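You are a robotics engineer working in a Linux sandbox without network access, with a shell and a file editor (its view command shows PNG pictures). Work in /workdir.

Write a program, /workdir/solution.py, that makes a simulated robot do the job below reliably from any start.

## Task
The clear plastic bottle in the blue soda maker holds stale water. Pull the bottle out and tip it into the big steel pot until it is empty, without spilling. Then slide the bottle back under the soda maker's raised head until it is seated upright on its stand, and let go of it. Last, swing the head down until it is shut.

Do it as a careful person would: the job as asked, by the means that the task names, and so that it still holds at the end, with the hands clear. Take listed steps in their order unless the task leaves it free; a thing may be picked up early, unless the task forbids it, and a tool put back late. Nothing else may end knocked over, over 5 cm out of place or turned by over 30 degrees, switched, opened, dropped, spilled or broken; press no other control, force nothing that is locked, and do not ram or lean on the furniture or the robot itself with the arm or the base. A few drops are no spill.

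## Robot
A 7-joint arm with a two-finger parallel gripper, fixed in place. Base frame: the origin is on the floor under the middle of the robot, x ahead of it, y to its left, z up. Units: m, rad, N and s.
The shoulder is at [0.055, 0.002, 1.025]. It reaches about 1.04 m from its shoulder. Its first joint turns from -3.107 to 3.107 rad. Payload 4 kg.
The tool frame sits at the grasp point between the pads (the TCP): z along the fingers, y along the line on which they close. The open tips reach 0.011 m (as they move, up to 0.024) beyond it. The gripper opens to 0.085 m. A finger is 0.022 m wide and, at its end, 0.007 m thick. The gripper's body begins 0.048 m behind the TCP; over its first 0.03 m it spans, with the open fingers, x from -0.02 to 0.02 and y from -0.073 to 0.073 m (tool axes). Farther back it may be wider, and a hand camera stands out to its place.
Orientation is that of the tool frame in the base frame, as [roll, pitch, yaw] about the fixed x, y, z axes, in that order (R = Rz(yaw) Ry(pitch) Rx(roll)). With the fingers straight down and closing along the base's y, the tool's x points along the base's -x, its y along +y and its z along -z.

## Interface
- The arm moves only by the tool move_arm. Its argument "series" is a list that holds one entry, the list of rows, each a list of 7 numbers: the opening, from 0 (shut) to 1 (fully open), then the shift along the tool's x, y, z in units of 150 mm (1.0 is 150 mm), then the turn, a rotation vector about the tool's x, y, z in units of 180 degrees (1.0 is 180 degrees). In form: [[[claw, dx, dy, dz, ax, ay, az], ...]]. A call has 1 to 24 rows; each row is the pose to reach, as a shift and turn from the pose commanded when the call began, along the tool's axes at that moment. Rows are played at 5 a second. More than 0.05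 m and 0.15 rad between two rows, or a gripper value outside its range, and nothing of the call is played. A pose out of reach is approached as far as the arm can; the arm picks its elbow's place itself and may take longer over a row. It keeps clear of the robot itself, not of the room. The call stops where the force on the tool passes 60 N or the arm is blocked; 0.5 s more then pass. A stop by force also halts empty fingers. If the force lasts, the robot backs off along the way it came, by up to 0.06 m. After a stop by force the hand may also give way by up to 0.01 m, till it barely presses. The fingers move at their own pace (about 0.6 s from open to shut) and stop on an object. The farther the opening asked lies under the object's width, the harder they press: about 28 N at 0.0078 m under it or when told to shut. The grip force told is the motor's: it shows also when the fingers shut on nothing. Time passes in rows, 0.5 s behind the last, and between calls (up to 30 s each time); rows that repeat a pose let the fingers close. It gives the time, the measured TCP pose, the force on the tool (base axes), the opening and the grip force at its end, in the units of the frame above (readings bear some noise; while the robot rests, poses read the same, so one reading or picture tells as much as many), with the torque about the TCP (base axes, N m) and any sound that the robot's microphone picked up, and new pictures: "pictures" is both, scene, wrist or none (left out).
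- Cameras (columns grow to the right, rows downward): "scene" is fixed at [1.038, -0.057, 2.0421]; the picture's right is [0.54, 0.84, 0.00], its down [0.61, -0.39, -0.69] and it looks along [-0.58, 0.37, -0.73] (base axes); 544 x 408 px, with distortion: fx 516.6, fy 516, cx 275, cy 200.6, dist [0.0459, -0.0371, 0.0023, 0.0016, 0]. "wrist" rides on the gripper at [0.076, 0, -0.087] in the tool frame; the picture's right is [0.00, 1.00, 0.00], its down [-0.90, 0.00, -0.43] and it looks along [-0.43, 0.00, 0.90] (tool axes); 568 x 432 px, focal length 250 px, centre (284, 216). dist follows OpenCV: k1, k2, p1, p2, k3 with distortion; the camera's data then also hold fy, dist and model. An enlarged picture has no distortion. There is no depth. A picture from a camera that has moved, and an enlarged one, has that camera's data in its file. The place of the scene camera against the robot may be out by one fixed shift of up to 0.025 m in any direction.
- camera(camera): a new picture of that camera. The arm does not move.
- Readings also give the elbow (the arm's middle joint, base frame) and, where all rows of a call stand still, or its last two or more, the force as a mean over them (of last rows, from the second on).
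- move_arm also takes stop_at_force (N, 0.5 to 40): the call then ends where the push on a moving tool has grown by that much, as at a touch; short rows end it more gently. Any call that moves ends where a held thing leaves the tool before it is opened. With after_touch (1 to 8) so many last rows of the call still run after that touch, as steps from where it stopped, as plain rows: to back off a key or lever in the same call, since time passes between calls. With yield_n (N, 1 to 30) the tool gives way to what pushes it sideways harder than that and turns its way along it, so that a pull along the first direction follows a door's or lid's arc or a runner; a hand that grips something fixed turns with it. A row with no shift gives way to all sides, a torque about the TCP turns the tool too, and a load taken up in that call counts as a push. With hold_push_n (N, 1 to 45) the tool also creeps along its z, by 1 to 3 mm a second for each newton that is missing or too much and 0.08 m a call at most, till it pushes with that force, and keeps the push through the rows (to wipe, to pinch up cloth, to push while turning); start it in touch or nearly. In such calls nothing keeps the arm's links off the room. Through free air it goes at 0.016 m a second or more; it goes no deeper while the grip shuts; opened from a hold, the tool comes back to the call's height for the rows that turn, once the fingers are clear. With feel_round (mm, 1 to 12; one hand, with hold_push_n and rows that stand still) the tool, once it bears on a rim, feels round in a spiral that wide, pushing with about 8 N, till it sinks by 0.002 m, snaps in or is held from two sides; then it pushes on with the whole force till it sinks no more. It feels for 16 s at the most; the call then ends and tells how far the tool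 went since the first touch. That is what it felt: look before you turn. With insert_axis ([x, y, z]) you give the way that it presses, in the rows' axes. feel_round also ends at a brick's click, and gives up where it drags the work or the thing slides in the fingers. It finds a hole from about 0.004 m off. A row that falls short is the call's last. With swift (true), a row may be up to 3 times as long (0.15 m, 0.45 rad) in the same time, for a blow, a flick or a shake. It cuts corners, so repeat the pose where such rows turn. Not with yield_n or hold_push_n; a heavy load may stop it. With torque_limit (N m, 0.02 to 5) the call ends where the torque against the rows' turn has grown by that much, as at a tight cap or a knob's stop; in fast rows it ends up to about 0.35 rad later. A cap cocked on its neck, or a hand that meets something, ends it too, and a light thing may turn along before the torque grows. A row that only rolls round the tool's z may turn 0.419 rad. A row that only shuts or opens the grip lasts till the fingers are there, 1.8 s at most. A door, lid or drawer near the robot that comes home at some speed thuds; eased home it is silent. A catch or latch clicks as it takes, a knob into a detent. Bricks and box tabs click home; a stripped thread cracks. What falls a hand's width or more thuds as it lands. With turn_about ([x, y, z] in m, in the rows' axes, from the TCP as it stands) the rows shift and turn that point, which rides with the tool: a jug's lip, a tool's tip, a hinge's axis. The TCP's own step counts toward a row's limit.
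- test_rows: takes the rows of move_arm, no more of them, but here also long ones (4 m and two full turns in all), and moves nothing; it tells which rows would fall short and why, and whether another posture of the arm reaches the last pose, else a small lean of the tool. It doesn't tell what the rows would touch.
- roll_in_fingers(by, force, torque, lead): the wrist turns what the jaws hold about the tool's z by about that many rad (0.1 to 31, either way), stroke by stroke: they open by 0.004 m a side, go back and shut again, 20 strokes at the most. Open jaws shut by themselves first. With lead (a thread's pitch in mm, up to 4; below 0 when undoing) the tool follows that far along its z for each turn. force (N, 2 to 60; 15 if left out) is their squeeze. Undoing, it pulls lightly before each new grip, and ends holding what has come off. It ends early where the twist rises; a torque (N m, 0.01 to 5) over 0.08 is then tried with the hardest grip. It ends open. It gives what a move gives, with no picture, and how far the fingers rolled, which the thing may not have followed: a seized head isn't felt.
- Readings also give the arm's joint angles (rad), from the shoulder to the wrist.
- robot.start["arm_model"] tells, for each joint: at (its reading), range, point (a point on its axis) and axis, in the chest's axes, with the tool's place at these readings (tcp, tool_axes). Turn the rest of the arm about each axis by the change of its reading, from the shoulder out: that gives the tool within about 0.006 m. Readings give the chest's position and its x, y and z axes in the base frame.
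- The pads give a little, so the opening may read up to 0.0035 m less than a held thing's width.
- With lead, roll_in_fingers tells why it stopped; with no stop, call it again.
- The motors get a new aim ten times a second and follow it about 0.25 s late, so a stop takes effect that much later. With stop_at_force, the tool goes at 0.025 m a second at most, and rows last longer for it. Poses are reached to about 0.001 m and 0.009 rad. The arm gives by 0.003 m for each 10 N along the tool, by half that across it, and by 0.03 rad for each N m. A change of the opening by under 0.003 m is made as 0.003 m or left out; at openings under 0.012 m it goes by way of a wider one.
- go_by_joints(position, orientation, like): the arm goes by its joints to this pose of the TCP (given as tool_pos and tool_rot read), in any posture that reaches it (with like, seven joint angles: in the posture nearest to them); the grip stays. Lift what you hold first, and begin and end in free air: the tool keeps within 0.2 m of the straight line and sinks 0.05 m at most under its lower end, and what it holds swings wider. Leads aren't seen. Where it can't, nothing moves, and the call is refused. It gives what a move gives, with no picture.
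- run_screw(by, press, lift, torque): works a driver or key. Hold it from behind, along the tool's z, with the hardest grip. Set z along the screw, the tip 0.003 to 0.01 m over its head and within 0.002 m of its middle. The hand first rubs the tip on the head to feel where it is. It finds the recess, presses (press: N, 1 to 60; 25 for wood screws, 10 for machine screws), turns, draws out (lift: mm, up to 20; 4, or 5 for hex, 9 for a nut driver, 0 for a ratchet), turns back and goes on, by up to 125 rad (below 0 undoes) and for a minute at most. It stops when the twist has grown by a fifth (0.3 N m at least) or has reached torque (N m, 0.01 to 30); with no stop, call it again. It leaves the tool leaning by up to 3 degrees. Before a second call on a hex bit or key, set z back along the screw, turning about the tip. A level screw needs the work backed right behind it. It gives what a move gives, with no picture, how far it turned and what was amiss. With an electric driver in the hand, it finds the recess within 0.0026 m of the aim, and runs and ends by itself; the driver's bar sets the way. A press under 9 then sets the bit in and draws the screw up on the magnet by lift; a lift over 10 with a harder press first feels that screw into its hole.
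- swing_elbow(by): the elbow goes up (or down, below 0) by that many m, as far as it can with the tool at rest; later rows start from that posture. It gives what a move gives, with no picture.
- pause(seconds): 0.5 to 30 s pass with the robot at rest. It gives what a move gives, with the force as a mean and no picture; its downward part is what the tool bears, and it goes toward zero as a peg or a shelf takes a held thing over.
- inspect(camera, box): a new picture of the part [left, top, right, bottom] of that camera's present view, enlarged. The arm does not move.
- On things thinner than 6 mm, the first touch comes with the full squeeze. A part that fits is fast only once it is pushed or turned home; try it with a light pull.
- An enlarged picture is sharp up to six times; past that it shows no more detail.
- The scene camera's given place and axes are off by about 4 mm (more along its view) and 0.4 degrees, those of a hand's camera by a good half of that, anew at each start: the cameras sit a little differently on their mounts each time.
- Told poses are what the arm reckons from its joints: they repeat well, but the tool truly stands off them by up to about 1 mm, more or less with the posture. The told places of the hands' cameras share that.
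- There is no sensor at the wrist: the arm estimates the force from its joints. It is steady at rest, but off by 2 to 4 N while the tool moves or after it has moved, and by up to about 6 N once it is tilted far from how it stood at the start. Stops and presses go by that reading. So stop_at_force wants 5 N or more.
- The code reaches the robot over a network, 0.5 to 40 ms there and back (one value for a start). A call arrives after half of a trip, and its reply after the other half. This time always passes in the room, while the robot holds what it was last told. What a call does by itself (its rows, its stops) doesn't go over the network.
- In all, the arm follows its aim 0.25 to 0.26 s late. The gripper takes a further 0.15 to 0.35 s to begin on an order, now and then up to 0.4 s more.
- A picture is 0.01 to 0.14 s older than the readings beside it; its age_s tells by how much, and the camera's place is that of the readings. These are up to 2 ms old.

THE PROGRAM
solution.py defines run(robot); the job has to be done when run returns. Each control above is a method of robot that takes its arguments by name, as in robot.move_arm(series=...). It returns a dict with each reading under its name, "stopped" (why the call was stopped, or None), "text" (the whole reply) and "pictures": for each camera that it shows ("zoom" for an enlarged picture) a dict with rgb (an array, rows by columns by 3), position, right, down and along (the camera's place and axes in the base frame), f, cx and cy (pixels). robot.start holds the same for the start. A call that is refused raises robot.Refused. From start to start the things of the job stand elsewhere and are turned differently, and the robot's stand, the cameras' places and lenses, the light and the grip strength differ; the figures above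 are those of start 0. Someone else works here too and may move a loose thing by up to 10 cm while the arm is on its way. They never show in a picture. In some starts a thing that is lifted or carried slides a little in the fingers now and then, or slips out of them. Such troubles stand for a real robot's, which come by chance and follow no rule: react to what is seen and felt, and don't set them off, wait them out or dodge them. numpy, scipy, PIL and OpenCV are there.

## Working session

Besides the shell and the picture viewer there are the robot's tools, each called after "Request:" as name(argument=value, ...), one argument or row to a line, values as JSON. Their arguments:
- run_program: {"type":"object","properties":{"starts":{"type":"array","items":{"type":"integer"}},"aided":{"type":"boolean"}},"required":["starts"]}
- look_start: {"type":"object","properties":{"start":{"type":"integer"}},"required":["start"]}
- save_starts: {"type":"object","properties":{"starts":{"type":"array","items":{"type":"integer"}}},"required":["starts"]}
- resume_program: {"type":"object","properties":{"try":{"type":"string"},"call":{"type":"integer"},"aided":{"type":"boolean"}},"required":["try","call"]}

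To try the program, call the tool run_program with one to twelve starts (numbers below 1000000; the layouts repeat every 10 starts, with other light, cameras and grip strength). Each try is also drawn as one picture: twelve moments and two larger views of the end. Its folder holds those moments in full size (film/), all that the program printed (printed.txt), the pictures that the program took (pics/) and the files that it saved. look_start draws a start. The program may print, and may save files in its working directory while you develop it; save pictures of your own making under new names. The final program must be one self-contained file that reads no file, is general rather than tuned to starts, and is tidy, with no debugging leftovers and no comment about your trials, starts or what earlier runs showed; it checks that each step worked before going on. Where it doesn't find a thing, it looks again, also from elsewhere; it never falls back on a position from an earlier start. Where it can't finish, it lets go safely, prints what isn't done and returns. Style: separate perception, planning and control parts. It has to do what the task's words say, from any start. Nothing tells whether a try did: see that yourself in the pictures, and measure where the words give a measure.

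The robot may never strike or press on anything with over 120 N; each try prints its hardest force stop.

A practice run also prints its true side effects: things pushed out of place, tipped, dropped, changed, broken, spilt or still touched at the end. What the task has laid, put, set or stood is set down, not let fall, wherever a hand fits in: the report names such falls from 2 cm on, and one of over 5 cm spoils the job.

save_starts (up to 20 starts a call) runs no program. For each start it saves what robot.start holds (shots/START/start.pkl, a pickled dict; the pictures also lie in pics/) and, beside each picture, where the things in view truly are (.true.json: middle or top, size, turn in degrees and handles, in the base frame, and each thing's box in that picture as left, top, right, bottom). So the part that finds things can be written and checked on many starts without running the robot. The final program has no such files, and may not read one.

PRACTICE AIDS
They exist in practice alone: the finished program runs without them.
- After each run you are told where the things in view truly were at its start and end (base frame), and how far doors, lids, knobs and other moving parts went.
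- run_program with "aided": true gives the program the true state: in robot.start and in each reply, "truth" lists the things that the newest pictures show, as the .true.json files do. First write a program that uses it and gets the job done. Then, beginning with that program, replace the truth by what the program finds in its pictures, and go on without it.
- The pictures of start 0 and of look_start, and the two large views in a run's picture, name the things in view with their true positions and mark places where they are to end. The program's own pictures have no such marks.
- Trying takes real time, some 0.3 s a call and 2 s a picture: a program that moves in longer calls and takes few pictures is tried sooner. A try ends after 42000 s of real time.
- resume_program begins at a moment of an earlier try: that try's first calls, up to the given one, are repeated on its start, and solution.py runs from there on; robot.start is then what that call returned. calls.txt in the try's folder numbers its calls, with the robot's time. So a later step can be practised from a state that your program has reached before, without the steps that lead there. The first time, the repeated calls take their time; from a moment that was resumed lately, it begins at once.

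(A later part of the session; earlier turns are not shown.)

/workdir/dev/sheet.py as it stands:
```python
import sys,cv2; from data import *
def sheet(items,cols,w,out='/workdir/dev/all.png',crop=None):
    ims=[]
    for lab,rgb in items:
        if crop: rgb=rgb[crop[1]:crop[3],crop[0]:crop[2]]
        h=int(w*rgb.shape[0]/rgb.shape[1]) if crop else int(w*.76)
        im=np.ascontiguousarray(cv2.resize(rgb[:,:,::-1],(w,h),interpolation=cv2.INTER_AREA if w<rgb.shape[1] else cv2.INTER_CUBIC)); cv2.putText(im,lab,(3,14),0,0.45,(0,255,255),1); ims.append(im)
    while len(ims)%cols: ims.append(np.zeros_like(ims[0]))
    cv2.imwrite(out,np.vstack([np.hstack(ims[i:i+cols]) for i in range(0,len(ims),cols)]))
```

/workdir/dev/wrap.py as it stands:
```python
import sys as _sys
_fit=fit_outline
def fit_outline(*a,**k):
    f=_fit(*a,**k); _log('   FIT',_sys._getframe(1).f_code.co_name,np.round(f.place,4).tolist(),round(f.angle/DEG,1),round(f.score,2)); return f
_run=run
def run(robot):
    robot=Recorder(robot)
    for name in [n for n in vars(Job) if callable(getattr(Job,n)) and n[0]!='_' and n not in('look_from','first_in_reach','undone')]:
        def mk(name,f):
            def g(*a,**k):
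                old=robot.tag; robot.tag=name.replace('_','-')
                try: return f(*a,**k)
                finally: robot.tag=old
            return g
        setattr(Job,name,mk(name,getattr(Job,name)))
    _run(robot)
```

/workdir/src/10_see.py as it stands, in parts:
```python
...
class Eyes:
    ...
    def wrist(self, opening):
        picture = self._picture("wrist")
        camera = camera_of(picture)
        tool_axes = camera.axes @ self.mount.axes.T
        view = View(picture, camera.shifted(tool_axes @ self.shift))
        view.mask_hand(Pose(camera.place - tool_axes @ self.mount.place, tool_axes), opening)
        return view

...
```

```bash
cd /workdir; cat src/20_plan.py src/30_hand.py; cat dev/build.sh; ls runs/011_start100 runs/011_start100/pics | head -80; cat runs/011_start100/printed.txt
```

```text
# ======================================================================================
# Planning
# ======================================================================================

HOVER, RISE = 0.018, 0.03             # of the foot over the stand, and further as it is pulled out
OVER_RIM = 0.04                       # of the foot over the pot, while it is carried
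TILT_DRAINED, TILT_LAST = 120 * DEG, 140 * DEG
POUR_HEIGHT = 0.11                    # of the TCP over the rim: the rolled hand needs this room
STREAM_THROW = 0.035                  # the water lands about this far ahead of the TCP
FOOT_PLAY = 0.025                     # the foot may land this far off the seat and still stand

# Balls (x, y, z, radius) in the tool frame that cover the hand and the held bottle.
HAND_BALLS = np.array(
    [[x, side * y, z, r] for side in (-1, 1) for x, y, z, r in
     [(0, 0.035, 0.005, 0.02), (0, 0.045, -0.035, 0.022), (0, 0.048, -0.068, 0.027),
      (0.055, 0.028, -0.155, 0.024)]]
    + [[0.08, 0, -0.098, 0.027], [-0.045, 0, -0.09, 0.03], [0, 0, -0.085, 0.043],
       [0, 0, -0.13, 0.047], [0, 0, -0.18, 0.048], [0, 0, -0.24, 0.052], [0, 0, -0.31, 0.055]])
BOTTLE_BALLS = np.array(
    [[-0.04, 0, 0, 0.033]] + [[-x, 0, 0, 0.044] for x in (0.075, 0.105, 0.135, 0.165)]
    + [[-GRIP_HEIGHT + 0.008, 0.033 * y, 0.033 * z, 0.013] for y, z, _ in ring(8)])


def hand_pose(place, yaw, pitch=0.0, roll=0.0):
    """Fingers along `yaw`, dipped by `pitch`; at no roll the camera is on top."""
    level = np.array([[0.0, 0.0, 1.0], [0.0, -1.0, 0.0], [1.0, 0.0, 0.0]])
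    return Pose(np.asarray(place, float), turn("z", yaw) @ turn("y", pitch) @ level @ turn("z", roll))


def between(start, waypoints, step, turn_step):
    """Poses along the straight legs through the waypoints, at most a step apart."""
    poses = []
    for a, b in zip([start, *waypoints], waypoints):
        length = max(np.linalg.norm(b.place - a.place) / step, np.linalg.norm(a.turn_to(b)) / turn_step)
        count = max(1, int(np.ceil(length)))
        poses += [a.toward(b, (k + 1) / count) for k in range(count)]
    return poses


def gap_of(excess):
    """Signed distance to a solid, from how far points exceed each of its bounds."""
    return np.linalg.norm(np.maximum(excess, 0), axis=-1) + np.minimum(excess.max(axis=-1), 0)


def cylinder_gap(points, top, radius, length):
    offset = points - top
    return gap_of(np.stack([np.linalg.norm(offset[..., :2], axis=-1) - radius,
                            np.abs(offset[..., 2] + length / 2) - length / 2], axis=-1))


def clearance(poses, balls, maker, pot):
    """The least gap between the balls, carried through the poses, and the soda maker or the pot."""
    points = np.array([pose.to_base(balls[:, :3]) for pose in poses])
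    at_head = maker.head_frame.to_local(points)
    column_top = maker.frame.to_base([COLUMN_X, 0, COLUMN_HEIGHT])
    gaps = [cylinder_gap(points, pot, POT_RADIUS, POT_HEIGHT),
            cylinder_gap(points, column_top, COLUMN_RADIUS - 0.015, COLUMN_HEIGHT),
            cylinder_gap(at_head, SLEEVE_TOP, SLEEVE_RADIUS, SLEEVE_LENGTH),
            gap_of(np.abs(at_head - HEAD_MIDDLE) - HEAD_HALF_SIZE),
            gap_of(np.abs(at_head - HANDLE) - [0.01, 0.035, 0.01])]
    return float((np.min(gaps, axis=0) - balls[:, 3]).min())


class ArmModel:
    """Closed-form joint angles of the arm with its elbow straight up."""

    def __init__(self, start):
        model = start["arm_model"]
        shoulder, elbow, wrist = np.array(model["point"])[[1, 3, 5]]
        self.shoulder = shoulder @ np.array(start["chest axes"]) + start["chest position"]
        self.upper = np.linalg.norm(elbow - shoulder)
        self.fore = np.linalg.norm(wrist - elbow)
        self.hand = np.linalg.norm(model["tcp"] - wrist)
        self.low, self.high = np.array(model["range"]).T

    def bearing(self, point):
        return float(np.arctan2(point[1] - self.shoulder[1], point[0] - self.shoulder[0]))

    def joints(self, pose):
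        wrist = pose.backed(self.hand).place
        reach = np.linalg.norm(wrist - self.shoulder)
        bend = np.arccos(np.clip((reach**2 - self.upper**2 - self.fore**2) / (2 * self.upper * self.fore), -1, 1))
        lean = (np.arccos((wrist[2] - self.shoulder[2]) / reach)
                - np.arctan2(self.fore * np.sin(bend), self.upper + self.fore * np.cos(bend)))
        swing = self.bearing(wrist)
        rest = (turn("z", swing) @ turn("y", lean + bend)).T @ pose.axes
        return np.array([swing, lean, 0.0, bend, -np.arctan2(rest[1, 2], rest[0, 2]),
                         np.arccos(np.clip(rest[2, 2], -1, 1)), np.arctan2(rest[2, 1], rest[2, 0])])

    def ease(self, poses):
        """How far (rad) the joints stay from their limits and from a straight wrist."""
        angles = np.unwrap([self.joints(pose) for pose in poses], axis=0)
        return float(min((angles - self.low).min(), (self.high - angles).min(), angles[:, 5].min()))


def raised_pose(arm, pose):
    """The same hand, drawn up and in, above the things on the counter."""
    return Pose(arm.shoulder + 0.3 * heading(arm.bearing(pose.place)) + 0.22 * UP, pose.axes)


def survey_pose(arm, bearing):
    """High and close to the robot, looking down on the counter."""
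    return hand_pose(arm.shoulder + 0.33 * heading(bearing) + 0.3 * UP, bearing, 45 * DEG)


def look_pose(foot, yaw):
    """Looking down at a bottle from a hand's length away."""
    return hand_pose(foot - 0.15 * heading(yaw) + 0.32 * UP, yaw, 35 * DEG)


@dataclass(frozen=True)
class Fetch:
    """A way to a bottle standing at `foot`, and out with it; backward it sets a bottle there."""
    foot: np.ndarray
    yaw: float
    pull: np.ndarray
    carry_z: float

    @property
    def grip(self):
        return hand_pose(self.foot + GRIP_HEIGHT * UP, self.yaw)

    @property
    def ready(self):
        return self.grip.backed(0.085).shifted(0.01 * UP)

    @property
    def way_in(self):
        return [look_pose(self.foot, self.yaw), self.ready]

    def landing(self, slip):
        """The grip that keeps a slipped bottle's foot on the plate and off the column; a small slip needs no care."""
        lead = slip.ahead + GRIP_HEIGHT * np.sin(slip.pivot)
        return self.grip.backed(lead - np.clip(lead, -FOOT_PLAY, FOOT_PLAY))

    @property
    def way_out(self):
        hover = self.grip.shifted(HOVER * UP)
        out = hover.shifted(self.pull + RISE * UP)
        return [hover, out, out.shifted((self.carry_z - out.place[2]) * UP)]


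@dataclass(frozen=True)
class Pour:
    """Tipping the bottle so that the water passes `aim`, level with the rim; its foot stays above the rim."""
    aim: np.ndarray
    yaw: float
    side: int   # the mouth tips to the hand's left (1) or right (-1)

    def at(self, tilt):
        foot_drop = GRIP_HEIGHT * np.cos(tilt) + BODY_RADIUS * np.sin(tilt)
        height = max(POUR_HEIGHT, foot_drop + OVER_RIM)
        place = self.aim - STREAM_THROW * heading(self.yaw + self.side * np.pi / 2) + height * UP
        return hand_pose(place, self.yaw, roll=-self.side * tilt)

    def sweep(self, first, last):
        count = int(np.ceil(abs(last - first) / (20 * DEG))) + 1
        return [self.at(tilt) for tilt in np.linspace(first, last, count)]


def dry_tilt(water_height):
    """A tilt some ten degrees short of the one at which this much water starts to run."""
    return (86 - 190 * water_height) * DEG


def tilt_of(pose):
    return float(np.arccos(np.clip(pose.axes[2, 0], -1, 1)))


def ranked(rated):
    """The options that clear the things, best first, from (option, clearance, ease, cost)."""
    merits = [(min(gap, 0.03) / 0.03 + np.interp(ease, (-0.15, 0.1, 0.35), (-2.5, 0.3, 1)) - cost, option)
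              for option, gap, ease, cost in rated if gap > 0.004 and ease > -0.15]
    return [option for _, option in sorted(merits, key=lambda merit: -merit[0])]


def plan_fetches(arm, maker, pot, foot, onward=()):
    rated = []
    pulls = [(-0.06, 0.07), (-0.09, 0.04), (-0.03, 0.09), (-0.11, 0.0), (-0.07, -0.06), (-0.03, 0.0)]
    for slant, (rank, pull) in itertools.product(np.arange(-45, 26, 5) * DEG, enumerate(pulls)):
        fetch = Fetch(foot, maker.yaw + slant, maker.frame.axes @ [*pull, 0], pot[2] + GRIP_HEIGHT + OVER_RIM)
        empty = between(fetch.way_in[0], [*fetch.way_in, fetch.grip], 0.04, 0.3)
        laden = between(fetch.grip, [*fetch.way_out, *onward], 0.03, 0.3)
        gap = min(clearance(empty + laden, HAND_BALLS, maker, pot), clearance(laden, BOTTLE_BALLS, maker, pot))
        rated.append((fetch, gap, arm.ease(empty + laden), 0.4 * abs(slant + 25 * DEG) + 0.03 * rank))
    return ranked(rated)


def plan_returns(arm, maker, pot, start, came_by):
    """Ways back to the seat: first those that face as the fetch did, last the very way that it came."""
    fetches = plan_fetches(arm, maker, pot, maker.seat, [start])
    fetches.sort(key=lambda fetch: abs(fetch.yaw - came_by.yaw) > 8 * DEG)
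    return [*fetches, replace(came_by, foot=maker.seat)]


def plan_pours(arm, maker, pot, start):
    """A pot close to the robot cramps the arm; aiming beyond its middle relieves it."""
    rated = []
    for side, slant, beyond in itertools.product((1, -1), np.arange(-95, 21, 5) * DEG, (0, 0.02, 0.04)):
        pour = Pour(pot + beyond * heading(arm.bearing(pot)), maker.yaw + side * slant, side)
        poses = between(start, pour.sweep(0, TILT_LAST), 0.03, 0.4)
        gap = clearance(poses, np.vstack([HAND_BALLS, BOTTLE_BALLS]), maker, pot)
        rated.append((pour, gap, arm.ease(poses), 0.1 * abs(slant) + 500 * beyond**2 - 0.2 * side))
    return ranked(rated)


@dataclass(frozen=True)
class Swing:
    """Holding the bar of the head's handle, which turns between the pads as the head swings."""
    maker: SodaMaker
    pitch: float
    roll: float

    def at(self, angle):
        bar = replace(self.maker, head_angle=angle).head_frame.to_base(HANDLE)
        pitch = self.pitch + 0.2 * (HEAD_RAISED - angle)
        return hand_pose(bar, self.maker.yaw, pitch, self.roll).backed(0.009)

    def arc(self, first, last):
        count = int(np.ceil(abs(last - first) / (5 * DEG))) + 1
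        return [self.at(angle) for angle in np.linspace(first, last, count)]

    def ready(self, angle):
        return self.at(angle).backed(0.07)


def plan_swings(arm, maker, pot, start):
    rated = []
    for pitch, roll in itertools.product(np.arange(10, 46, 5) * DEG, (-np.pi / 2, np.pi / 2)):
        swing = Swing(maker, pitch, roll)
        approach = between(start, [swing.ready(maker.head_angle)], 0.03, 0.3)
        poses = approach + swing.arc(maker.head_angle, 0) + [swing.ready(0)]
        rated.append((swing, clearance(approach, HAND_BALLS, maker, pot), arm.ease(poses),
                      abs(pitch - 28 * DEG) + 0.01 * roll))
    return ranked(rated)


# ======================================================================================
# Control
# ======================================================================================

class Hand:
    """Moves the tool through poses given in the base frame."""
    MAX_ROWS, SHIFT_UNIT, FULL_OPENING = 24, 0.15, 0.085

    def __init__(self, robot):
        self.robot = robot
        self.reading = robot.start
        self.opening = self.FULL_OPENING

    @property
    def pose(self):
        return tool_pose_of(self.reading)

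    @property
    def width(self):
        return self.reading["gripper_width"]

    def holds(self, thickness):
        return self.opening == 0 and abs(self.width - thickness) < 0.007

    def _series(self, poses):
        here = self.pose
        return [[[self.opening / self.FULL_OPENING, *(here.to_local(pose.place) / self.SHIFT_UNIT).tolist(),
                  *(here.turn_to(pose) / np.pi).tolist()] for pose in poses]]

    def can_follow(self, waypoints):
        return "every row is in reach" in self.robot.test_rows(series=self._series(waypoints))["text"]

    def is_at(self, pose):
        return np.linalg.norm(pose.place - self.pose.place) < 0.012 and np.linalg.norm(self.pose.turn_to(pose)) < 0.045

    def try_move(self, waypoints, step=0.03, turn_step=0.1, **options):
        """Goes through the waypoints, by at most a step in each row; returns why it ended early, or None."""
        poses = between(self.pose, waypoints, step, turn_step)
        for first in range(0, len(poses), self.MAX_ROWS):
            rows = poses[first:first + self.MAX_ROWS]
            self.reading = self.robot.move_arm(series=self._series(rows), **options)
            if self.reading["stopped"] or not self.is_at(rows[-1]):
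                return self.reading["stopped"] or "out of reach"
        return None

    def move(self, waypoints, step=0.03, turn_step=0.1):
        stopped = self.try_move(waypoints, step, turn_step)
        if stopped:
            raise Trouble(f"the arm was stopped ({stopped})")

    def move_by_joints(self, pose, like):
        angles = Rotation.from_matrix(pose.axes).as_euler("xyz")
        try:
            self.reading = self.robot.go_by_joints(position=pose.place.tolist(), orientation=angles.tolist(),
                                                   like=like.tolist())
        except self.robot.Refused:
            self.move([pose])
        if self.reading["stopped"]:
            raise Trouble(f"the arm was stopped ({self.reading['stopped']})")

    def open_to(self, opening):
        self.opening = opening
        self.reading = self.robot.move_arm(series=self._series([self.pose] * 2))

    def wait(self, seconds):
        self.reading = self.robot.pause(seconds=seconds)


#!/bin/sh
cd /workdir
if [ "$1" = final ]; then cat src/[0-9]*.py > solution.py; else cat src/[0-9]*.py dev/rec.py dev/wrap.py > solution.py; fi
python -m pyflakes solution.py 2>/dev/null; wc solution.py
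runs/011_start100:
calls.txt
film
film.png
pics
printed.txt
solution.py

runs/011_start100/pics:
000_scene.json
000_scene.png
000_wrist.json
000_wrist.png
001_scene.json
001_scene.png
005_scene.json
005_scene.png
006_wrist.json
006_wrist.png
007_wrist.json
007_wrist.png
009_wrist.json
009_wrist.png
012_wrist.json
012_wrist.png
013_scene.json
013_scene.png
016_wrist.json
016_wrist.png
019_wrist.json
019_wrist.png
024_wrist.json
024_wrist.png
025_wrist.json
025_wrist.png
032_wrist.json
032_wrist.png
034_wrist.json
034_wrist.png
035_scene.json
035_scene.png
038_wrist.json
038_wrist.png
040_wrist.json
040_wrist.png
045_wrist.json
045_wrist.png
050_wrist.json
050_wrist.png
053_wrist.json
053_wrist.png
055_wrist.json
055_wrist.png
070_wrist.json
070_wrist.png
074_wrist.json
074_wrist.png
077_wrist.json
077_wrist.png
079_wrist.json
079_wrist.png
084_wrist.json
084_wrist.png
094_wrist.json
094_wrist.png
096_wrist.json
096_wrist.png
The bottle has slipped in the fingers.
Looking again: the arm was stopped (stopped in row 1: the held thing left the tool; the commanded pose is now the measured one).
Not done: seating it.
```

```bash
cd /workdir; cat runs/011_start211/printed.txt; cut -c1-220 runs/011_start211/calls.txt | head -150; ls dev
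```

```text
The bottle has slipped in the fingers.
Looking again: the arm was stopped (stopped in row 5: the held thing left the tool; the commanded pose is now the measured one).
Looking again: the arm was stopped (stopped in row 6: the held thing left the tool; the commanded pose is now the measured one).
Looking again: the arm was stopped (stopped in row 5: the held thing left the tool; the commanded pose is now the measured one).
Done.
1 0.0 s camera
2 2.0 s move_arm
3 11.1 s go_by_joints
4 11.1 s camera
5 11.1 s camera
6 13.2 s camera
7 14.4 s move_arm
8 14.4 s camera
9 16.1 s move_arm
10 16.1 s camera
11 18.8 s camera
12 19.2 s test_rows
13 21.6 s move_arm
14 21.6 s camera
15 23.6 s move_arm
16 23.6 s camera
17 25.8 s move_arm
18 28.0 s move_arm
19 29.3 s move_arm
20 29.3 s camera
21 29.6 s camera
22 30.6 s move_arm
23 32.1 s move_arm
24 32.1 s camera
25 34.1 s move_arm
26 35.4 s move_arm
27 35.4 s camera
28 37.4 s move_arm
29 37.4 s camera
30 38.0 s test_rows
31 38.7 s move_arm
32 38.7 s camera
33 40.7 s move_arm
34 40.7 s camera
35 42.9 s move_arm
36 44.6 s move_arm
37 45.9 s move_arm
38 45.9 s camera
39 47.4 s move_arm
40 49.1 s move_arm
41 50.4 s move_arm
42 52.8 s move_arm
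43 54.5 s move_arm
44 54.5 s camera
45 56.2 s move_arm
46 56.2 s camera
47 58.3 s camera
48 58.8 s test_rows
49 60.5 s move_arm
50 60.5 s camera
51 62.5 s move_arm
52 62.5 s camera
53 63.0 s camera
54 65.0 s move_arm
55 67.2 s move_arm
56 68.5 s move_arm
57 68.5 s camera
58 70.3 s move_arm
59 72.2 s move_arm
60 73.5 s move_arm
61 75.8 s move_arm
62 77.5 s move_arm
63 77.5 s camera
64 79.4 s move_arm
65 79.4 s camera
66 80.9 s camera
67 81.2 s test_rows
68 82.9 s move_arm
69 82.9 s camera
70 84.8 s move_arm
71 84.8 s camera
72 85.1 s camera
73 87.0 s move_arm
74 88.5 s move_arm
75 89.8 s move_arm
76 89.8 s camera
77 91.2 s move_arm
78 92.7 s move_arm
79 94.0 s move_arm
80 96.1 s move_arm
81 98.0 s move_arm
82 98.0 s camera
83 99.7 s move_arm
84 99.7 s camera
85 101.3 s camera
86 101.7 s test_rows
87 103.2 s move_arm
88 103.2 s camera
89 105.1 s move_arm
90 105.1 s camera
91 105.4 s camera
92 107.3 s move_arm
93 109.5 s move_arm
94 110.8 s move_arm
95 110.8 s camera
96 114.3 s move_arm
97 114.3 s camera
98 114.7 s test_rows
99 117.6 s move_arm
100 117.6 s camera
101 122.1 s move_arm
102 122.1 s camera
103 124.0 s move_arm
104 124.0 s camera
105 129.5 s move_arm
106 134.8 s move_arm
107 135.5 s move_arm
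108 137.8 s move_arm
109 140.3 s pause
110 145.8 s move_arm
111 147.3 s move_arm
112 147.8 s test_rows
113 151.8 s move_arm
114 151.8 s camera
115 154.0 s move_arm
116 157.8 s move_arm
117 159.5 s move_arm
118 160.6 s move_arm
119 160.6 s camera
120 162.5 s move_arm
121 162.5 s camera
122 164.8 s move_arm
123 164.8 s test_rows
124 168.6 s move_arm
125 168.6 s camera
126 170.3 s move_arm
127 172.3 s move_arm
128 173.8 s move_arm
129 178.1 s move_arm
130 181.9 s move_arm
131 183.2 s move_arm
132 184.5 s move_arm
133 184.5 s camera
134 185.7 s move_arm
135 185.7 s camera
P.py
all.png
all2.png
build.sh
data.py
e1.py
e2.py
e3.py
e4.py
final_v1.py
hack.py
lib.py
mock.py
mont.py
overlay.py
plan1.py
rec.py
sheet.py
short.py
slip.py
t_all.py
t_c.py
t_cal.py
t_cam.py
t_fit.py
t_head.py
t_head2.py
t_mouth.py
t_plan.py
t_pot.py
t_pour.py
t_pour2.py
t_rand.py
t_water.py
tools.py
wrap.py
```

View /workdir/runs/011_start100/pics/096_wrist.png

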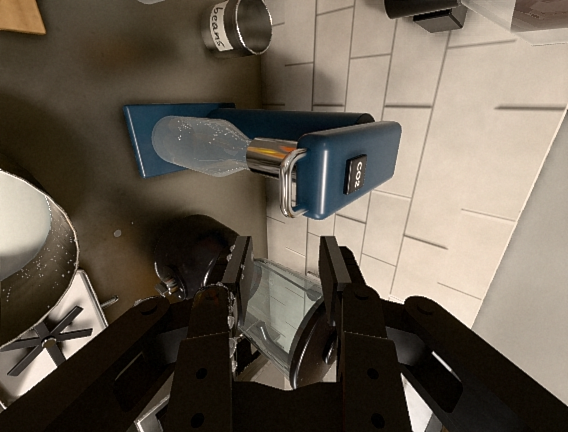

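```bash
cd /workdir; cat dev/data.py dev/tools.py | head -120; cat runs/011_start100/pics/096_wrist.json; cat dev/rec.py dev/wrap.py; ls runs; nproc
```

```text
import glob,pickle,os,numpy as np
from scipy.spatial.transform import Rotation as _R
def recs(run,cam=None,tag=None):
    out=[]
    for f in sorted(glob.glob(f'/workdir/runs/{run}/**/rec_*.pkl',recursive=True)):
        _,n,t,c=os.path.basename(f)[:-4].split('_')
        if (cam is None or c==cam) and (tag is None or t==tag or (not isinstance(tag,str) and t in tag)):
            d=pickle.load(open(f,'rb')); d['T']={t['name']:t for t in d['truth'] or []}; d['n']=int(n); d['cam']=c; out.append(d)
    return out
def runs(pat): return sorted((os.path.basename(p) for p in glob.glob('/workdir/runs/'+pat)),key=lambda r:(r[:3],int(r.split('start')[1])))
def inhand(d):
    R=_R.from_euler('xyz',d['read']['tool_rot']).as_matrix()
    return (np.array(d['T']['soda bottle']['centre'])-d['read']['tool_pos'])@R
import sys; sys.path.insert(0,'/workdir/dev')
from lib import *
def loadcam(f):
    c=json.load(open(f.replace('.png','')+'.json'))
    for k in ['position','right','down','along']: c[k]=np.array(c[k])
    c['rgb']=cv2.imread(f.replace('.png','')+'.png')[:,:,::-1].copy()
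    return c
def ray(c,px):
    d=c['along']+c['right']*(px[0]-c['cx'])/c['f']+c['down']*(px[1]-c['cy'])/c.get('fy',c['f']); return d/np.linalg.norm(d)
def tri(obs):
    A=np.zeros((3,3));b=np.zeros(3)
    for c,px in obs:
        d=ray(c,px); M=np.eye(3)-np.outer(d,d); A+=M; b+=M@c['position']
    return np.linalg.solve(A,b)
def onz(c,px,z):
    d=ray(c,px); return c['position']+d*(z-c['position'][2])/d[2]
def near_axis(c,px,xy):
    d=ray(c,px); t=((np.array(xy)-c['position'][:2])@d[:2])/(d[:2]@d[:2]); P=c['position']+t*d
    return np.linalg.norm(P[:2]-xy),P[2]
{"position": [0.4508, 0.2977, 1.3793], "right": [0.4611, 0.4637, 0.7566], "down": [0.4133, -0.8667, 0.2792], "along": [0.7852, 0.1839, -0.5913], "f": 250.0, "cx": 284.0, "cy": 216.0, "age_s": 0.02}import pickle as _pickle
def _log(*a):
    with open('log.txt','a') as f: print(*a,file=f)
class Recorder:
    """dev only: logs every call, and saves pictures with readings."""
    def __init__(s,robot):
        s._r=robot; s.start=robot.start; s.Refused=robot.Refused; s.n=0; s.tag='start'; s._save(robot.start)
    def _save(s,r):
        if 'tool_pos' in r: s.read={k:r[k] for k in ('tool_pos','tool_rot','gripper_width','time_s')}
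        for cam,p in (r.get('pictures') or {}).items():
            _pickle.dump(dict(pic=p,truth=r.get('truth'),read=s.read,tag=s.tag),open('rec_%03d_%s_%s.pkl'%(s.n,s.tag,cam),'wb'))
    def __getattr__(s,name):
        f=getattr(s._r,name)
        def call(**kw):
            s.n+=1; r=f(**kw); s._save(r); line=''
            if 'tool_pos' in r:
                line='%d %s %s t=%.1f p=%s F=%s M=%s w=%.4f g=%.0f q=%s'%(s.n,s.tag,name,r['time_s'],r['tool_pos'],r.get('mean force',r['ft_force']),r['moment'],r['gripper_width'],r['grasp_force'],[round(x,2) for x in r['joint angles']])
                known=('time_s','tool_','ft_','moment','gripper_w','grasp_f','joint ang','elbow','chest','mean force','joints allow')
                extra=[l for l in r['text'].split('\n') if not l.startswith(known)]
                if extra or r['stopped']: line+=' !! '+str(r['stopped'])+' | '+' / '.join(extra)
                _log(line)
            if name=='test_rows': _log('TEST',r['text'])
            if r.get('truth') and 'tool_pos' in r:
                _log('      truth',[(t['name'][-6:],t['centre'],t['tilt']) for t in r['truth'] if t['name'] in('soda bottle','steel pot')],[(np.round(Pose(np.array(s.read['tool_pos']),turn('xyz',s.read['tool_rot'])).to_local(t['centre']),3).tolist()) for t in r['truth'] if t['name']=='soda bottle'])
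            return r
        return call
import sys as _sys
_fit=fit_outline
def fit_outline(*a,**k):
    f=_fit(*a,**k); _log('   FIT',_sys._getframe(1).f_code.co_name,np.round(f.place,4).tolist(),round(f.angle/DEG,1),round(f.score,2)); return f
_run=run
def run(robot):
    robot=Recorder(robot)
    for name in [n for n in vars(Job) if callable(getattr(Job,n)) and n[0]!='_' and n not in('look_from','first_in_reach','undone')]:
        def mk(name,f):
            def g(*a,**k):
                old=robot.tag; robot.tag=name.replace('_','-')
                try: return f(*a,**k)
                finally: robot.tag=old
            return g
        setattr(Job,name,mk(name,getattr(Job,name)))
    _run(robot)
002_start9
003_start9
004_start9
005_start0
005_start1
005_start19
005_start2
005_start3
005_start4
005_start5
005_start6
005_start7
005_start8
006_start10
006_start11
006_start12
006_start13
006_start14
006_start15
006_start16
006_start17
006_start18
006_start2
007_start10
007_start18
007_start21
007_start22
008_start20
008_start23
008_start24
008_start25
008_start26
008_start27
008_start29
008_start31
008_start32
008_start38
009_start30
009_start32
009_start33
009_start34
009_start35
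009_start36
009_start37
009_start42
009_start46
009_start52
010_start25
010_start27
010_start29
010_start31
011_start100
011_start1099
011_start211
011_start2342
011_start322
011_start433
011_start544
011_start5674
011_start655
011_start766
011_start877
011_start988
2
```

```bash
cd /workdir; cat dev/mock.py; cat dev/t_all.py
```

```text
"""flow test: kinematic robot, perception replaced by the mock's state"""
import os; os.environ['OPENBLAS_NUM_THREADS']='1'
import sys,types,pickle,time,numpy as np
from P import truemaker,truepot
M=types.ModuleType('M'); sys.modules['M']=M
exec(compile(''.join(open('/workdir/src/'+f).read() for f in sorted(os.listdir('/workdir/src'))),'/workdir/solution.py','exec'),M.__dict__)
from M import *
class Rob:
    class Refused(Exception): pass
    def __init__(s,run,event):
        s.start=pickle.load(open('/workdir/shots/%s/start.pkl'%run[9:],'rb')); s.p=tool_pose_of(s.start); m=truemaker(run); s.m=SodaMaker(m.seat,m.yaw); s.pot=truepot(run)
        s.foot=m.seat.copy(); s.water=.03; s.head=50*DEG; s.w=.085; s.held=None; s.slip=Slip(); s.event=event; s.n=0; s.t=0; s.pics=0; s.gap=1
    def rep(s,stopped=None): return dict(tool_pos=s.p.place,tool_rot=Rotation.from_matrix(s.p.axes).as_euler('xyz'),gripper_width=s.w,stopped=stopped)
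    def camera(s,camera): s.pics+=1; return s.start
    def pause(s,seconds): s.t+=seconds; return s.rep()
    def test_rows(s,series): assert len(series[0])<=24; return dict(text='every row is in reach')
    def go_by_joints(s,position,orientation,like): s.p=Pose(np.array(position),turn('xyz',orientation)); return s.rep()
    def move_arm(s,series,stop_at_force=None):
        s.n+=1; p0=s.p; s.t+=.5
        for r in series[0]:
            q=Pose(p0.to_base(np.array(r[1:4])*.15),p0.axes@Rotation.from_rotvec(np.array(r[4:])*np.pi).as_matrix()); s.t+=.2
            assert np.linalg.norm(q.place-s.p.place)<=.05 and np.linalg.norm(s.p.turn_to(q))<=.15 and 0<=r[0]<=1
            s.p=q
            if r[0]>0:
                if s.held=='b': s.foot=s.m.ground_below(q.backed(-s.slip.ahead-.2*s.slip.pivot).place); s.slip=Slip(); print('   released at',(s.m.frame.to_local(q.place)*1e3).round())
                s.held=None; s.w=r[0]*.085
            elif s.w>.03 and s.held is None:
                s.held='b' if np.linalg.norm(q.place-s.foot-.208*UP)<.01 else 'h' if np.linalg.norm(q.place-replace(s.m,head_angle=s.head).head_frame.to_base(HANDLE))<.015 else None
                s.w={'b':.038,'h':.01,None:0}[s.held]
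            if s.held=='b':
                s.gap=min(s.gap,clearance([q],np.vstack([HAND_BALLS,BOTTLE_BALLS]),s.m,s.pot))
                if tilt_of(q)>110*DEG and s.water: s.water=0; print('   poured',(np.linalg.norm((q.place-s.pot)[:2])*1e3).round())
            if s.held=='h': d=s.m.frame.to_local(q.backed(-.009).place)-HINGE; s.head=max(0,np.arctan2(d[2],-d[0])-.024)
            if s.event and s.event(s):
                s.event=None
                if s.w==0: return s.rep('left')
        return s.rep()
def patch(R):
    near=lambda p,n,r:p.copy() if np.abs(p-n)[:2].max()<=r else None
    M.find_blue_place=lambda *a:R.m.seat; M.find_maker=M.refine_maker=lambda *a:R.m; M.find_camera_shift=lambda *a:np.zeros(3)
    M.find_pot=lambda v,n,r:near(R.pot,n,r); M.find_bottle=lambda v,n,r,h:near(R.foot,n,r); M.find_water=lambda *a:R.water
    M.find_slip=lambda *a:R.slip; M.find_head_angle=lambda *a:R.head
    M.View=lambda *a:types.SimpleNamespace(mask_hand=lambda *a:None)
def ev(cond,**st):
    def f(s):
        if cond(s):
            for k,v in st.items(): setattr(s,k,v(s) if callable(v) else v)
            return True
    return f
H=lambda s:s.p.place[2]-1.123 if s.held=='b' else -1
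EV=dict(none=None,slip_lift=ev(lambda s:H(s)>.01,slip=Slip(.013)),slip_high=ev(lambda s:H(s)>.1,slip=Slip(.013,0,.2)),slip_pour=ev(lambda s:not s.water,slip=Slip(.005,-.01,.1)),
  lost=ev(lambda s:H(s)>.03,held=None,w=0),lost_far=ev(lambda s:not s.water,held=None,w=0,foot=np.zeros(3)),
  pot_early=ev(lambda s:s.n==4,pot=lambda s:s.pot+s.m.frame.axes@[0,.1,0]),pot_late=ev(lambda s:H(s)>.1 and tilt_of(s.p)>.3,pot=lambda s:s.pot+s.m.frame.axes@[0,-.1,0]),
  pot_gone=ev(lambda s:H(s)>.1,pot=lambda s:s.pot+s.m.frame.axes@[0,-1,0]),bottle_moved=ev(lambda s:s.n==4,foot=lambda s:s.m.frame.to_base([-.03,.1,-.015])))
if __name__=='__main__':
  for run in sys.argv[1].split(','):
    for name in sys.argv[2:] or EV:
        print('==',run,name); R=Rob(run,EV[name]); patch(R); t=time.time(); M.run(R); print('   calls',R.n,'pics',R.pics,'t %.0f'%R.t,'cpu %.1f'%(time.time()-t),'gap %.3f'%R.gap)
from P import *
E=[]
for r in RUNS:
    m=truemaker(r); sh=shift(r); e=[]; R={d['tag']:d for d in recs(r,'wrist')}; D={k:V(d,sh) for k,d in R.items()}; pot=truepot(r)
    t=time.time()
    L=lambda p,q:[*((p-q)@m.frame.axes*1e3),last().score*100]
    sc=V(recs(r,'scene','survey')[0])
    k=find_maker([sc,V(R['survey'])],np.array([.055,0,1.125])); e+=[np.linalg.norm(k.seat-m.seat)*1e3,last().score*100]
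    vs=[D['survey'],D['front']]
    k=refine_maker(vs,k,.045,.045,15*DEG); f=find_bottle(vs,k.seat,.13,.03); e+=L(f,m.seat)
    k=refine_maker(vs,replace(k,seat=np.r_[k.seat[:2],f[2]]),.009,0,3*DEG); e+=L(k.seat,f)[:2]+[(k.yaw-m.yaw)/DEG]
    p=find_pot(vs,k.frame.to_base([-.2,0,.135]),.35); e+=[np.linalg.norm(p-pot)*1e3]
    for sfx in('','2'):
        b=np.array(R['side'+sfx]['T']['soda bottle']['centre'])-.11*UP
        vs=[D['side'+sfx],D['ready'+sfx]]; f=find_bottle(vs,k.seat,.05,.006); e+=L(f,b)[2:]
        k=refine_maker(vs,replace(k,seat=np.r_[k.seat[:2],f[2]]),.009,0,3*DEG); e+=L(k.seat-m.seat,f-b)[:2]+[(k.yaw-m.yaw)/DEG]; e+=[find_water(vs,f)*1e3,last().score*100]
    for tg in('head','shut'): find_head_angle([D[tg]],k); e+=[last().angle/DEG,last().score*100]
    f2=find_bottle([D['shut']],f,.03,0); e+=[np.linalg.norm(last().place-f)*1e3,last().score*100]
    E.append(e); print('%-2s'%r[9:],' '.join('%4.1f'%x for x in e),'%.1f'%(time.time()-t))
for f in(np.mean,np.std): print(' '*2,' '.join('%4.1f'%x for x in f(E,0)))
```

```bash
cd /workdir; cat dev/P.py; for r in runs/00[5-9]_* runs/01*; do echo "$r: $(grep -c slipped $r/printed.txt) slips; $(grep 'Looking again' $r/printed.txt | cut -c1-90 | tr '\n' '|') $(tail -1 $r/printed.txt | cut -c1-60)"; done
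```

```text
import os; os.environ['OMP_NUM_THREADS']='1'; os.environ['OPENBLAS_NUM_THREADS']='1'
import sys,time; sys.path.insert(0,'/workdir/dev')
from sheet import *
import types
_m=types.ModuleType('S'); sys.modules['S']=_m
exec(compile(''.join(open('/workdir/src/'+f).read() for f in sorted(os.listdir('/workdir/src')) if f[0] in '012'),'S','exec'),_m.__dict__)
from S import *
import S
NOTES=[]
_fo=S.fit_outline
def fit_outline(*a,**k):
    f=_fo(*a,**k); NOTES.append(('',f)); return f
S.fit_outline=fit_outline
def tool(d): return Pose(np.array(d['read']['tool_pos']),turn('xyz',d['read']['tool_rot']))
def TV(d,sh=np.zeros(3)):
    c=camera_of(d['pic']); t=tool(d); return View(d['pic'],Pose(t.to_local(c.place)+sh,t.axes.T@c.axes))
def V(d,sh=np.zeros(3)):
    c=camera_of(d['pic'])
    if d['cam']=='scene': return View(d['pic'],c)
    t=tool(d); v=View(d['pic'],c.shifted(t.axes@sh)); v.mask_hand(t,d['read']['gripper_width']); return v
def shift(r): return find_camera_shift([TV(d) for d in recs(r,'wrist',['start','survey'])[:2]])
def last(): return NOTES[-1][1]
def truemaker(r):
    for d in recs(r,tag=['start','survey']):
        if 'soda maker head' in d['T']:
            h=d['T']['soda maker head']; yaw=np.arctan2(-h['axis'][0],h['axis'][1]); return SodaMaker(np.array(h['pivot'])-turn('z',yaw)@HINGE,yaw)
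def truepot(r):
    for d in recs(r,tag=['start','survey']):
        if 'steel pot' in d['T']: return np.array(d['T']['steel pot']['centre'])+0.075*UP
def draw(d,sets,k=1,sh=np.zeros(3)):
    v=V(d,sh); im=np.ascontiguousarray(cv2.resize(d['pic']['rgb'],None,fx=k,fy=k,interpolation=cv2.INTER_CUBIC))
    for pts,c in zip(sets,[(255,0,0),(0,255,0),(255,255,0),(255,0,255)]):
        for p in (v.project(pts)+.5)*k-.5:
            if abs(p).max()<5000: cv2.circle(im,(int(round(p[0])),int(round(p[1]))),1,c,-1)
    return im
RUNS=runs('00[56]_*')
np.set_printoptions(precision=1,suppress=True,linewidth=200)
runs/005_start0: 0 slips;        truth [('bottle', [0.662, 0.408, 1.025], 0), ('el pot'
runs/005_start1: 0 slips;        truth [('bottle', [0.621, 0.171, 1.025], 0), ('el pot'
runs/005_start19: 0 slips;        truth [('bottle', [0.603, 0.345, 1.025], 0), ('el pot'
runs/005_start2: 0 slips;        truth [('bottle', [0.631, 0.082, 1.025], 0), ('el pot'
runs/005_start3: 0 slips;        truth [('bottle', [0.675, 0.12, 1.025], 0), ('el pot',
runs/005_start4: 0 slips;        truth [('bottle', [0.605, 0.353, 1.025], 0), ('el pot'
runs/005_start5: 0 slips;        truth [('bottle', [0.62, 0.255, 1.025], 0), ('el pot',
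runs/005_start6: 0 slips;        truth [('bottle', [0.623, 0.071, 1.025], 0), ('el pot'
runs/005_start7: 0 slips;        truth [('bottle', [0.687, 0.277, 1.025], 0), ('el pot'
runs/005_start8: 0 slips;        truth [('bottle', [0.633, -0.18, 1.025], 0), ('el pot'
runs/006_start10: 0 slips;  
runs/006_start11: 0 slips;  
runs/006_start12: 0 slips;  
runs/006_start13: 0 slips;  
runs/006_start14: 0 slips;  
runs/006_start15: 0 slips;  
runs/006_start16: 0 slips;  
runs/006_start17: 0 slips;  
runs/006_start18: 0 slips;  
runs/006_start2: 0 slips;  
runs/007_start10: 0 slips;  Done.
runs/007_start18: 0 slips;  Done.
runs/007_start21: 0 slips;  Done.
runs/007_start22: 0 slips;  Done.
runs/008_start20: 0 slips;  Done.
runs/008_start23: 0 slips;  Done.
runs/008_start24: 0 slips;  Done.
runs/008_start25: 0 slips;  Done.
runs/008_start26: 0 slips;  Done.
runs/008_start27: 0 slips;  Done.
runs/008_start29: 0 slips;  Done.
runs/008_start31: 0 slips;  Done.
runs/008_start32: 0 slips;  Not done: seating it, shutting the head.
runs/008_start38: 0 slips;  Done.
runs/009_start30: 0 slips;  Done.
runs/009_start32: 0 slips;  Done.
runs/009_start33: 0 slips;  Done.
runs/009_start34: 2 slips;  Done.
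runs/009_start35: 0 slips;  Done.
runs/009_start36: 0 slips;  Done.
runs/009_start37: 0 slips;  Done.
runs/009_start42: 1 slips;  Done.
runs/009_start46: 0 slips;  Done.
runs/009_start52: 0 slips;  Done.
runs/010_start25: 0 slips;  Done.
runs/010_start27: 0 slips; Looking again: no clear way is in reach.| Done.
runs/010_start29: 0 slips;  Done.
runs/010_start31: 0 slips;  Done.
runs/011_start100: 1 slips; Looking again: the arm was stopped (stopped in row 1: the held thing left the tool; the co| Not done: seating it.
runs/011_start1099: 0 slips;  Done.
runs/011_start211: 1 slips; Looking again: the arm was stopped (stopped in row 5: the held thing left the tool; the co|Looking again: the arm was stopped (stopped in row 6: the held thing left the tool; the co|Looking again: the arm was stopped (stopped in row 5: the held thing left the tool; the co| Done.
runs/011_start2342: 0 slips;  Done.
runs/011_start322: 0 slips;  Done.
runs/011_start433: 0 slips;  Done.
runs/011_start544: 0 slips;  Done.
runs/011_start5674: 0 slips;  Done.
runs/011_start655: 0 slips;  Done.
runs/011_start766: 0 slips;  Done.
runs/011_start877: 1 slips;  Done.
runs/011_start988: 0 slips;  Done.
```

```bash
cd /workdir; cat dev/mont.py; python - <<'E'
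import cv2,numpy as np
d='runs/011_start211/pics/'
ids=[16,20,21,24,34,38,46,52,57,65,71,76,84,90,95,97]
ims=[]
for i in ids:
    im=cv2.imread(d+'%03d_wrist.png'%i); im=im[40:360,114:454].copy(); cv2.putText(im,str(i),(5,20),0,.7,(0,255,255),2); ims.append(im)
cv2.imwrite('dev/m211.png',np.vstack([np.hstack(ims[k:k+4]) for k in range(0,16,4)]))
E
```

```text
import sys,cv2,numpy as np
out,cols,w=sys.argv[1],int(sys.argv[2]),int(sys.argv[3]); fs=sys.argv[4:]
h=int(w*0.76); ims=[]
for f in fs:
    im=cv2.resize(cv2.imread(f),(w,h),interpolation=cv2.INTER_AREA); cv2.putText(im,f.replace('runs/','').replace('pics/','')[-30:],(3,14),0,0.45,(0,255,255),1); ims.append(im)
while len(ims)%cols: ims.append(np.zeros_like(ims[0]))
cv2.imwrite(out,np.vstack([np.hstack(ims[i:i+cols]) for i in range(0,len(ims),cols)]))[ WARN:0@0.028] global loadsave.cpp:275 findDecoder imread_('runs/011_start211/pics/020_wrist.png'): can't open/read file: check file path/integrity
Traceback (most recent call last):
  File "<stdin>", line 6, in <module>
TypeError: 'NoneType' object is not subscriptable
```

View /workdir/dev/m211.png

```text
The path /workdir/dev/m211.png does not exist. Please provide a valid path.
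```

```bash
cd /workdir; ls runs/011_start211/pics/*wrist.png | xargs -n1 basename | tr '\n' ' '; python - <<'E'
import cv2,numpy as np,glob
fs=sorted(glob.glob('runs/011_start211/pics/*wrist.png'))[6:]
ims=[]
for f in fs[:28]:
    im=cv2.imread(f); im=im[60:340,164:404].copy(); cv2.putText(im,f[-13:-10],(5,20),0,.7,(0,255,255),2); ims.append(im)
cv2.imwrite('dev/m211.png',np.vstack([np.hstack(ims[k:k+7]) for k in range(0,28,7)]))
E
```

```text
000_wrist.png 006_wrist.png 007_wrist.png 009_wrist.png 012_wrist.png 016_wrist.png 018_wrist.png 023_wrist.png 024_wrist.png 028_wrist.png 031_wrist.png 034_wrist.png 037_wrist.png 039_wrist.png 044_wrist.png 052_wrist.png 054_wrist.png 058_wrist.png 060_wrist.png 066_wrist.png 073_wrist.png 076_wrist.png 080_wrist.png 082_wrist.png 087_wrist.png 095_wrist.png 097_wrist.png 101_wrist.png 103_wrist.png 108_wrist.png 114_wrist.png 117_wrist.png 119_wrist.png 132_wrist.png 138_wrist.png 141_wrist.png 145_wrist.png 155_wrist.png 157_wrist.png 
```

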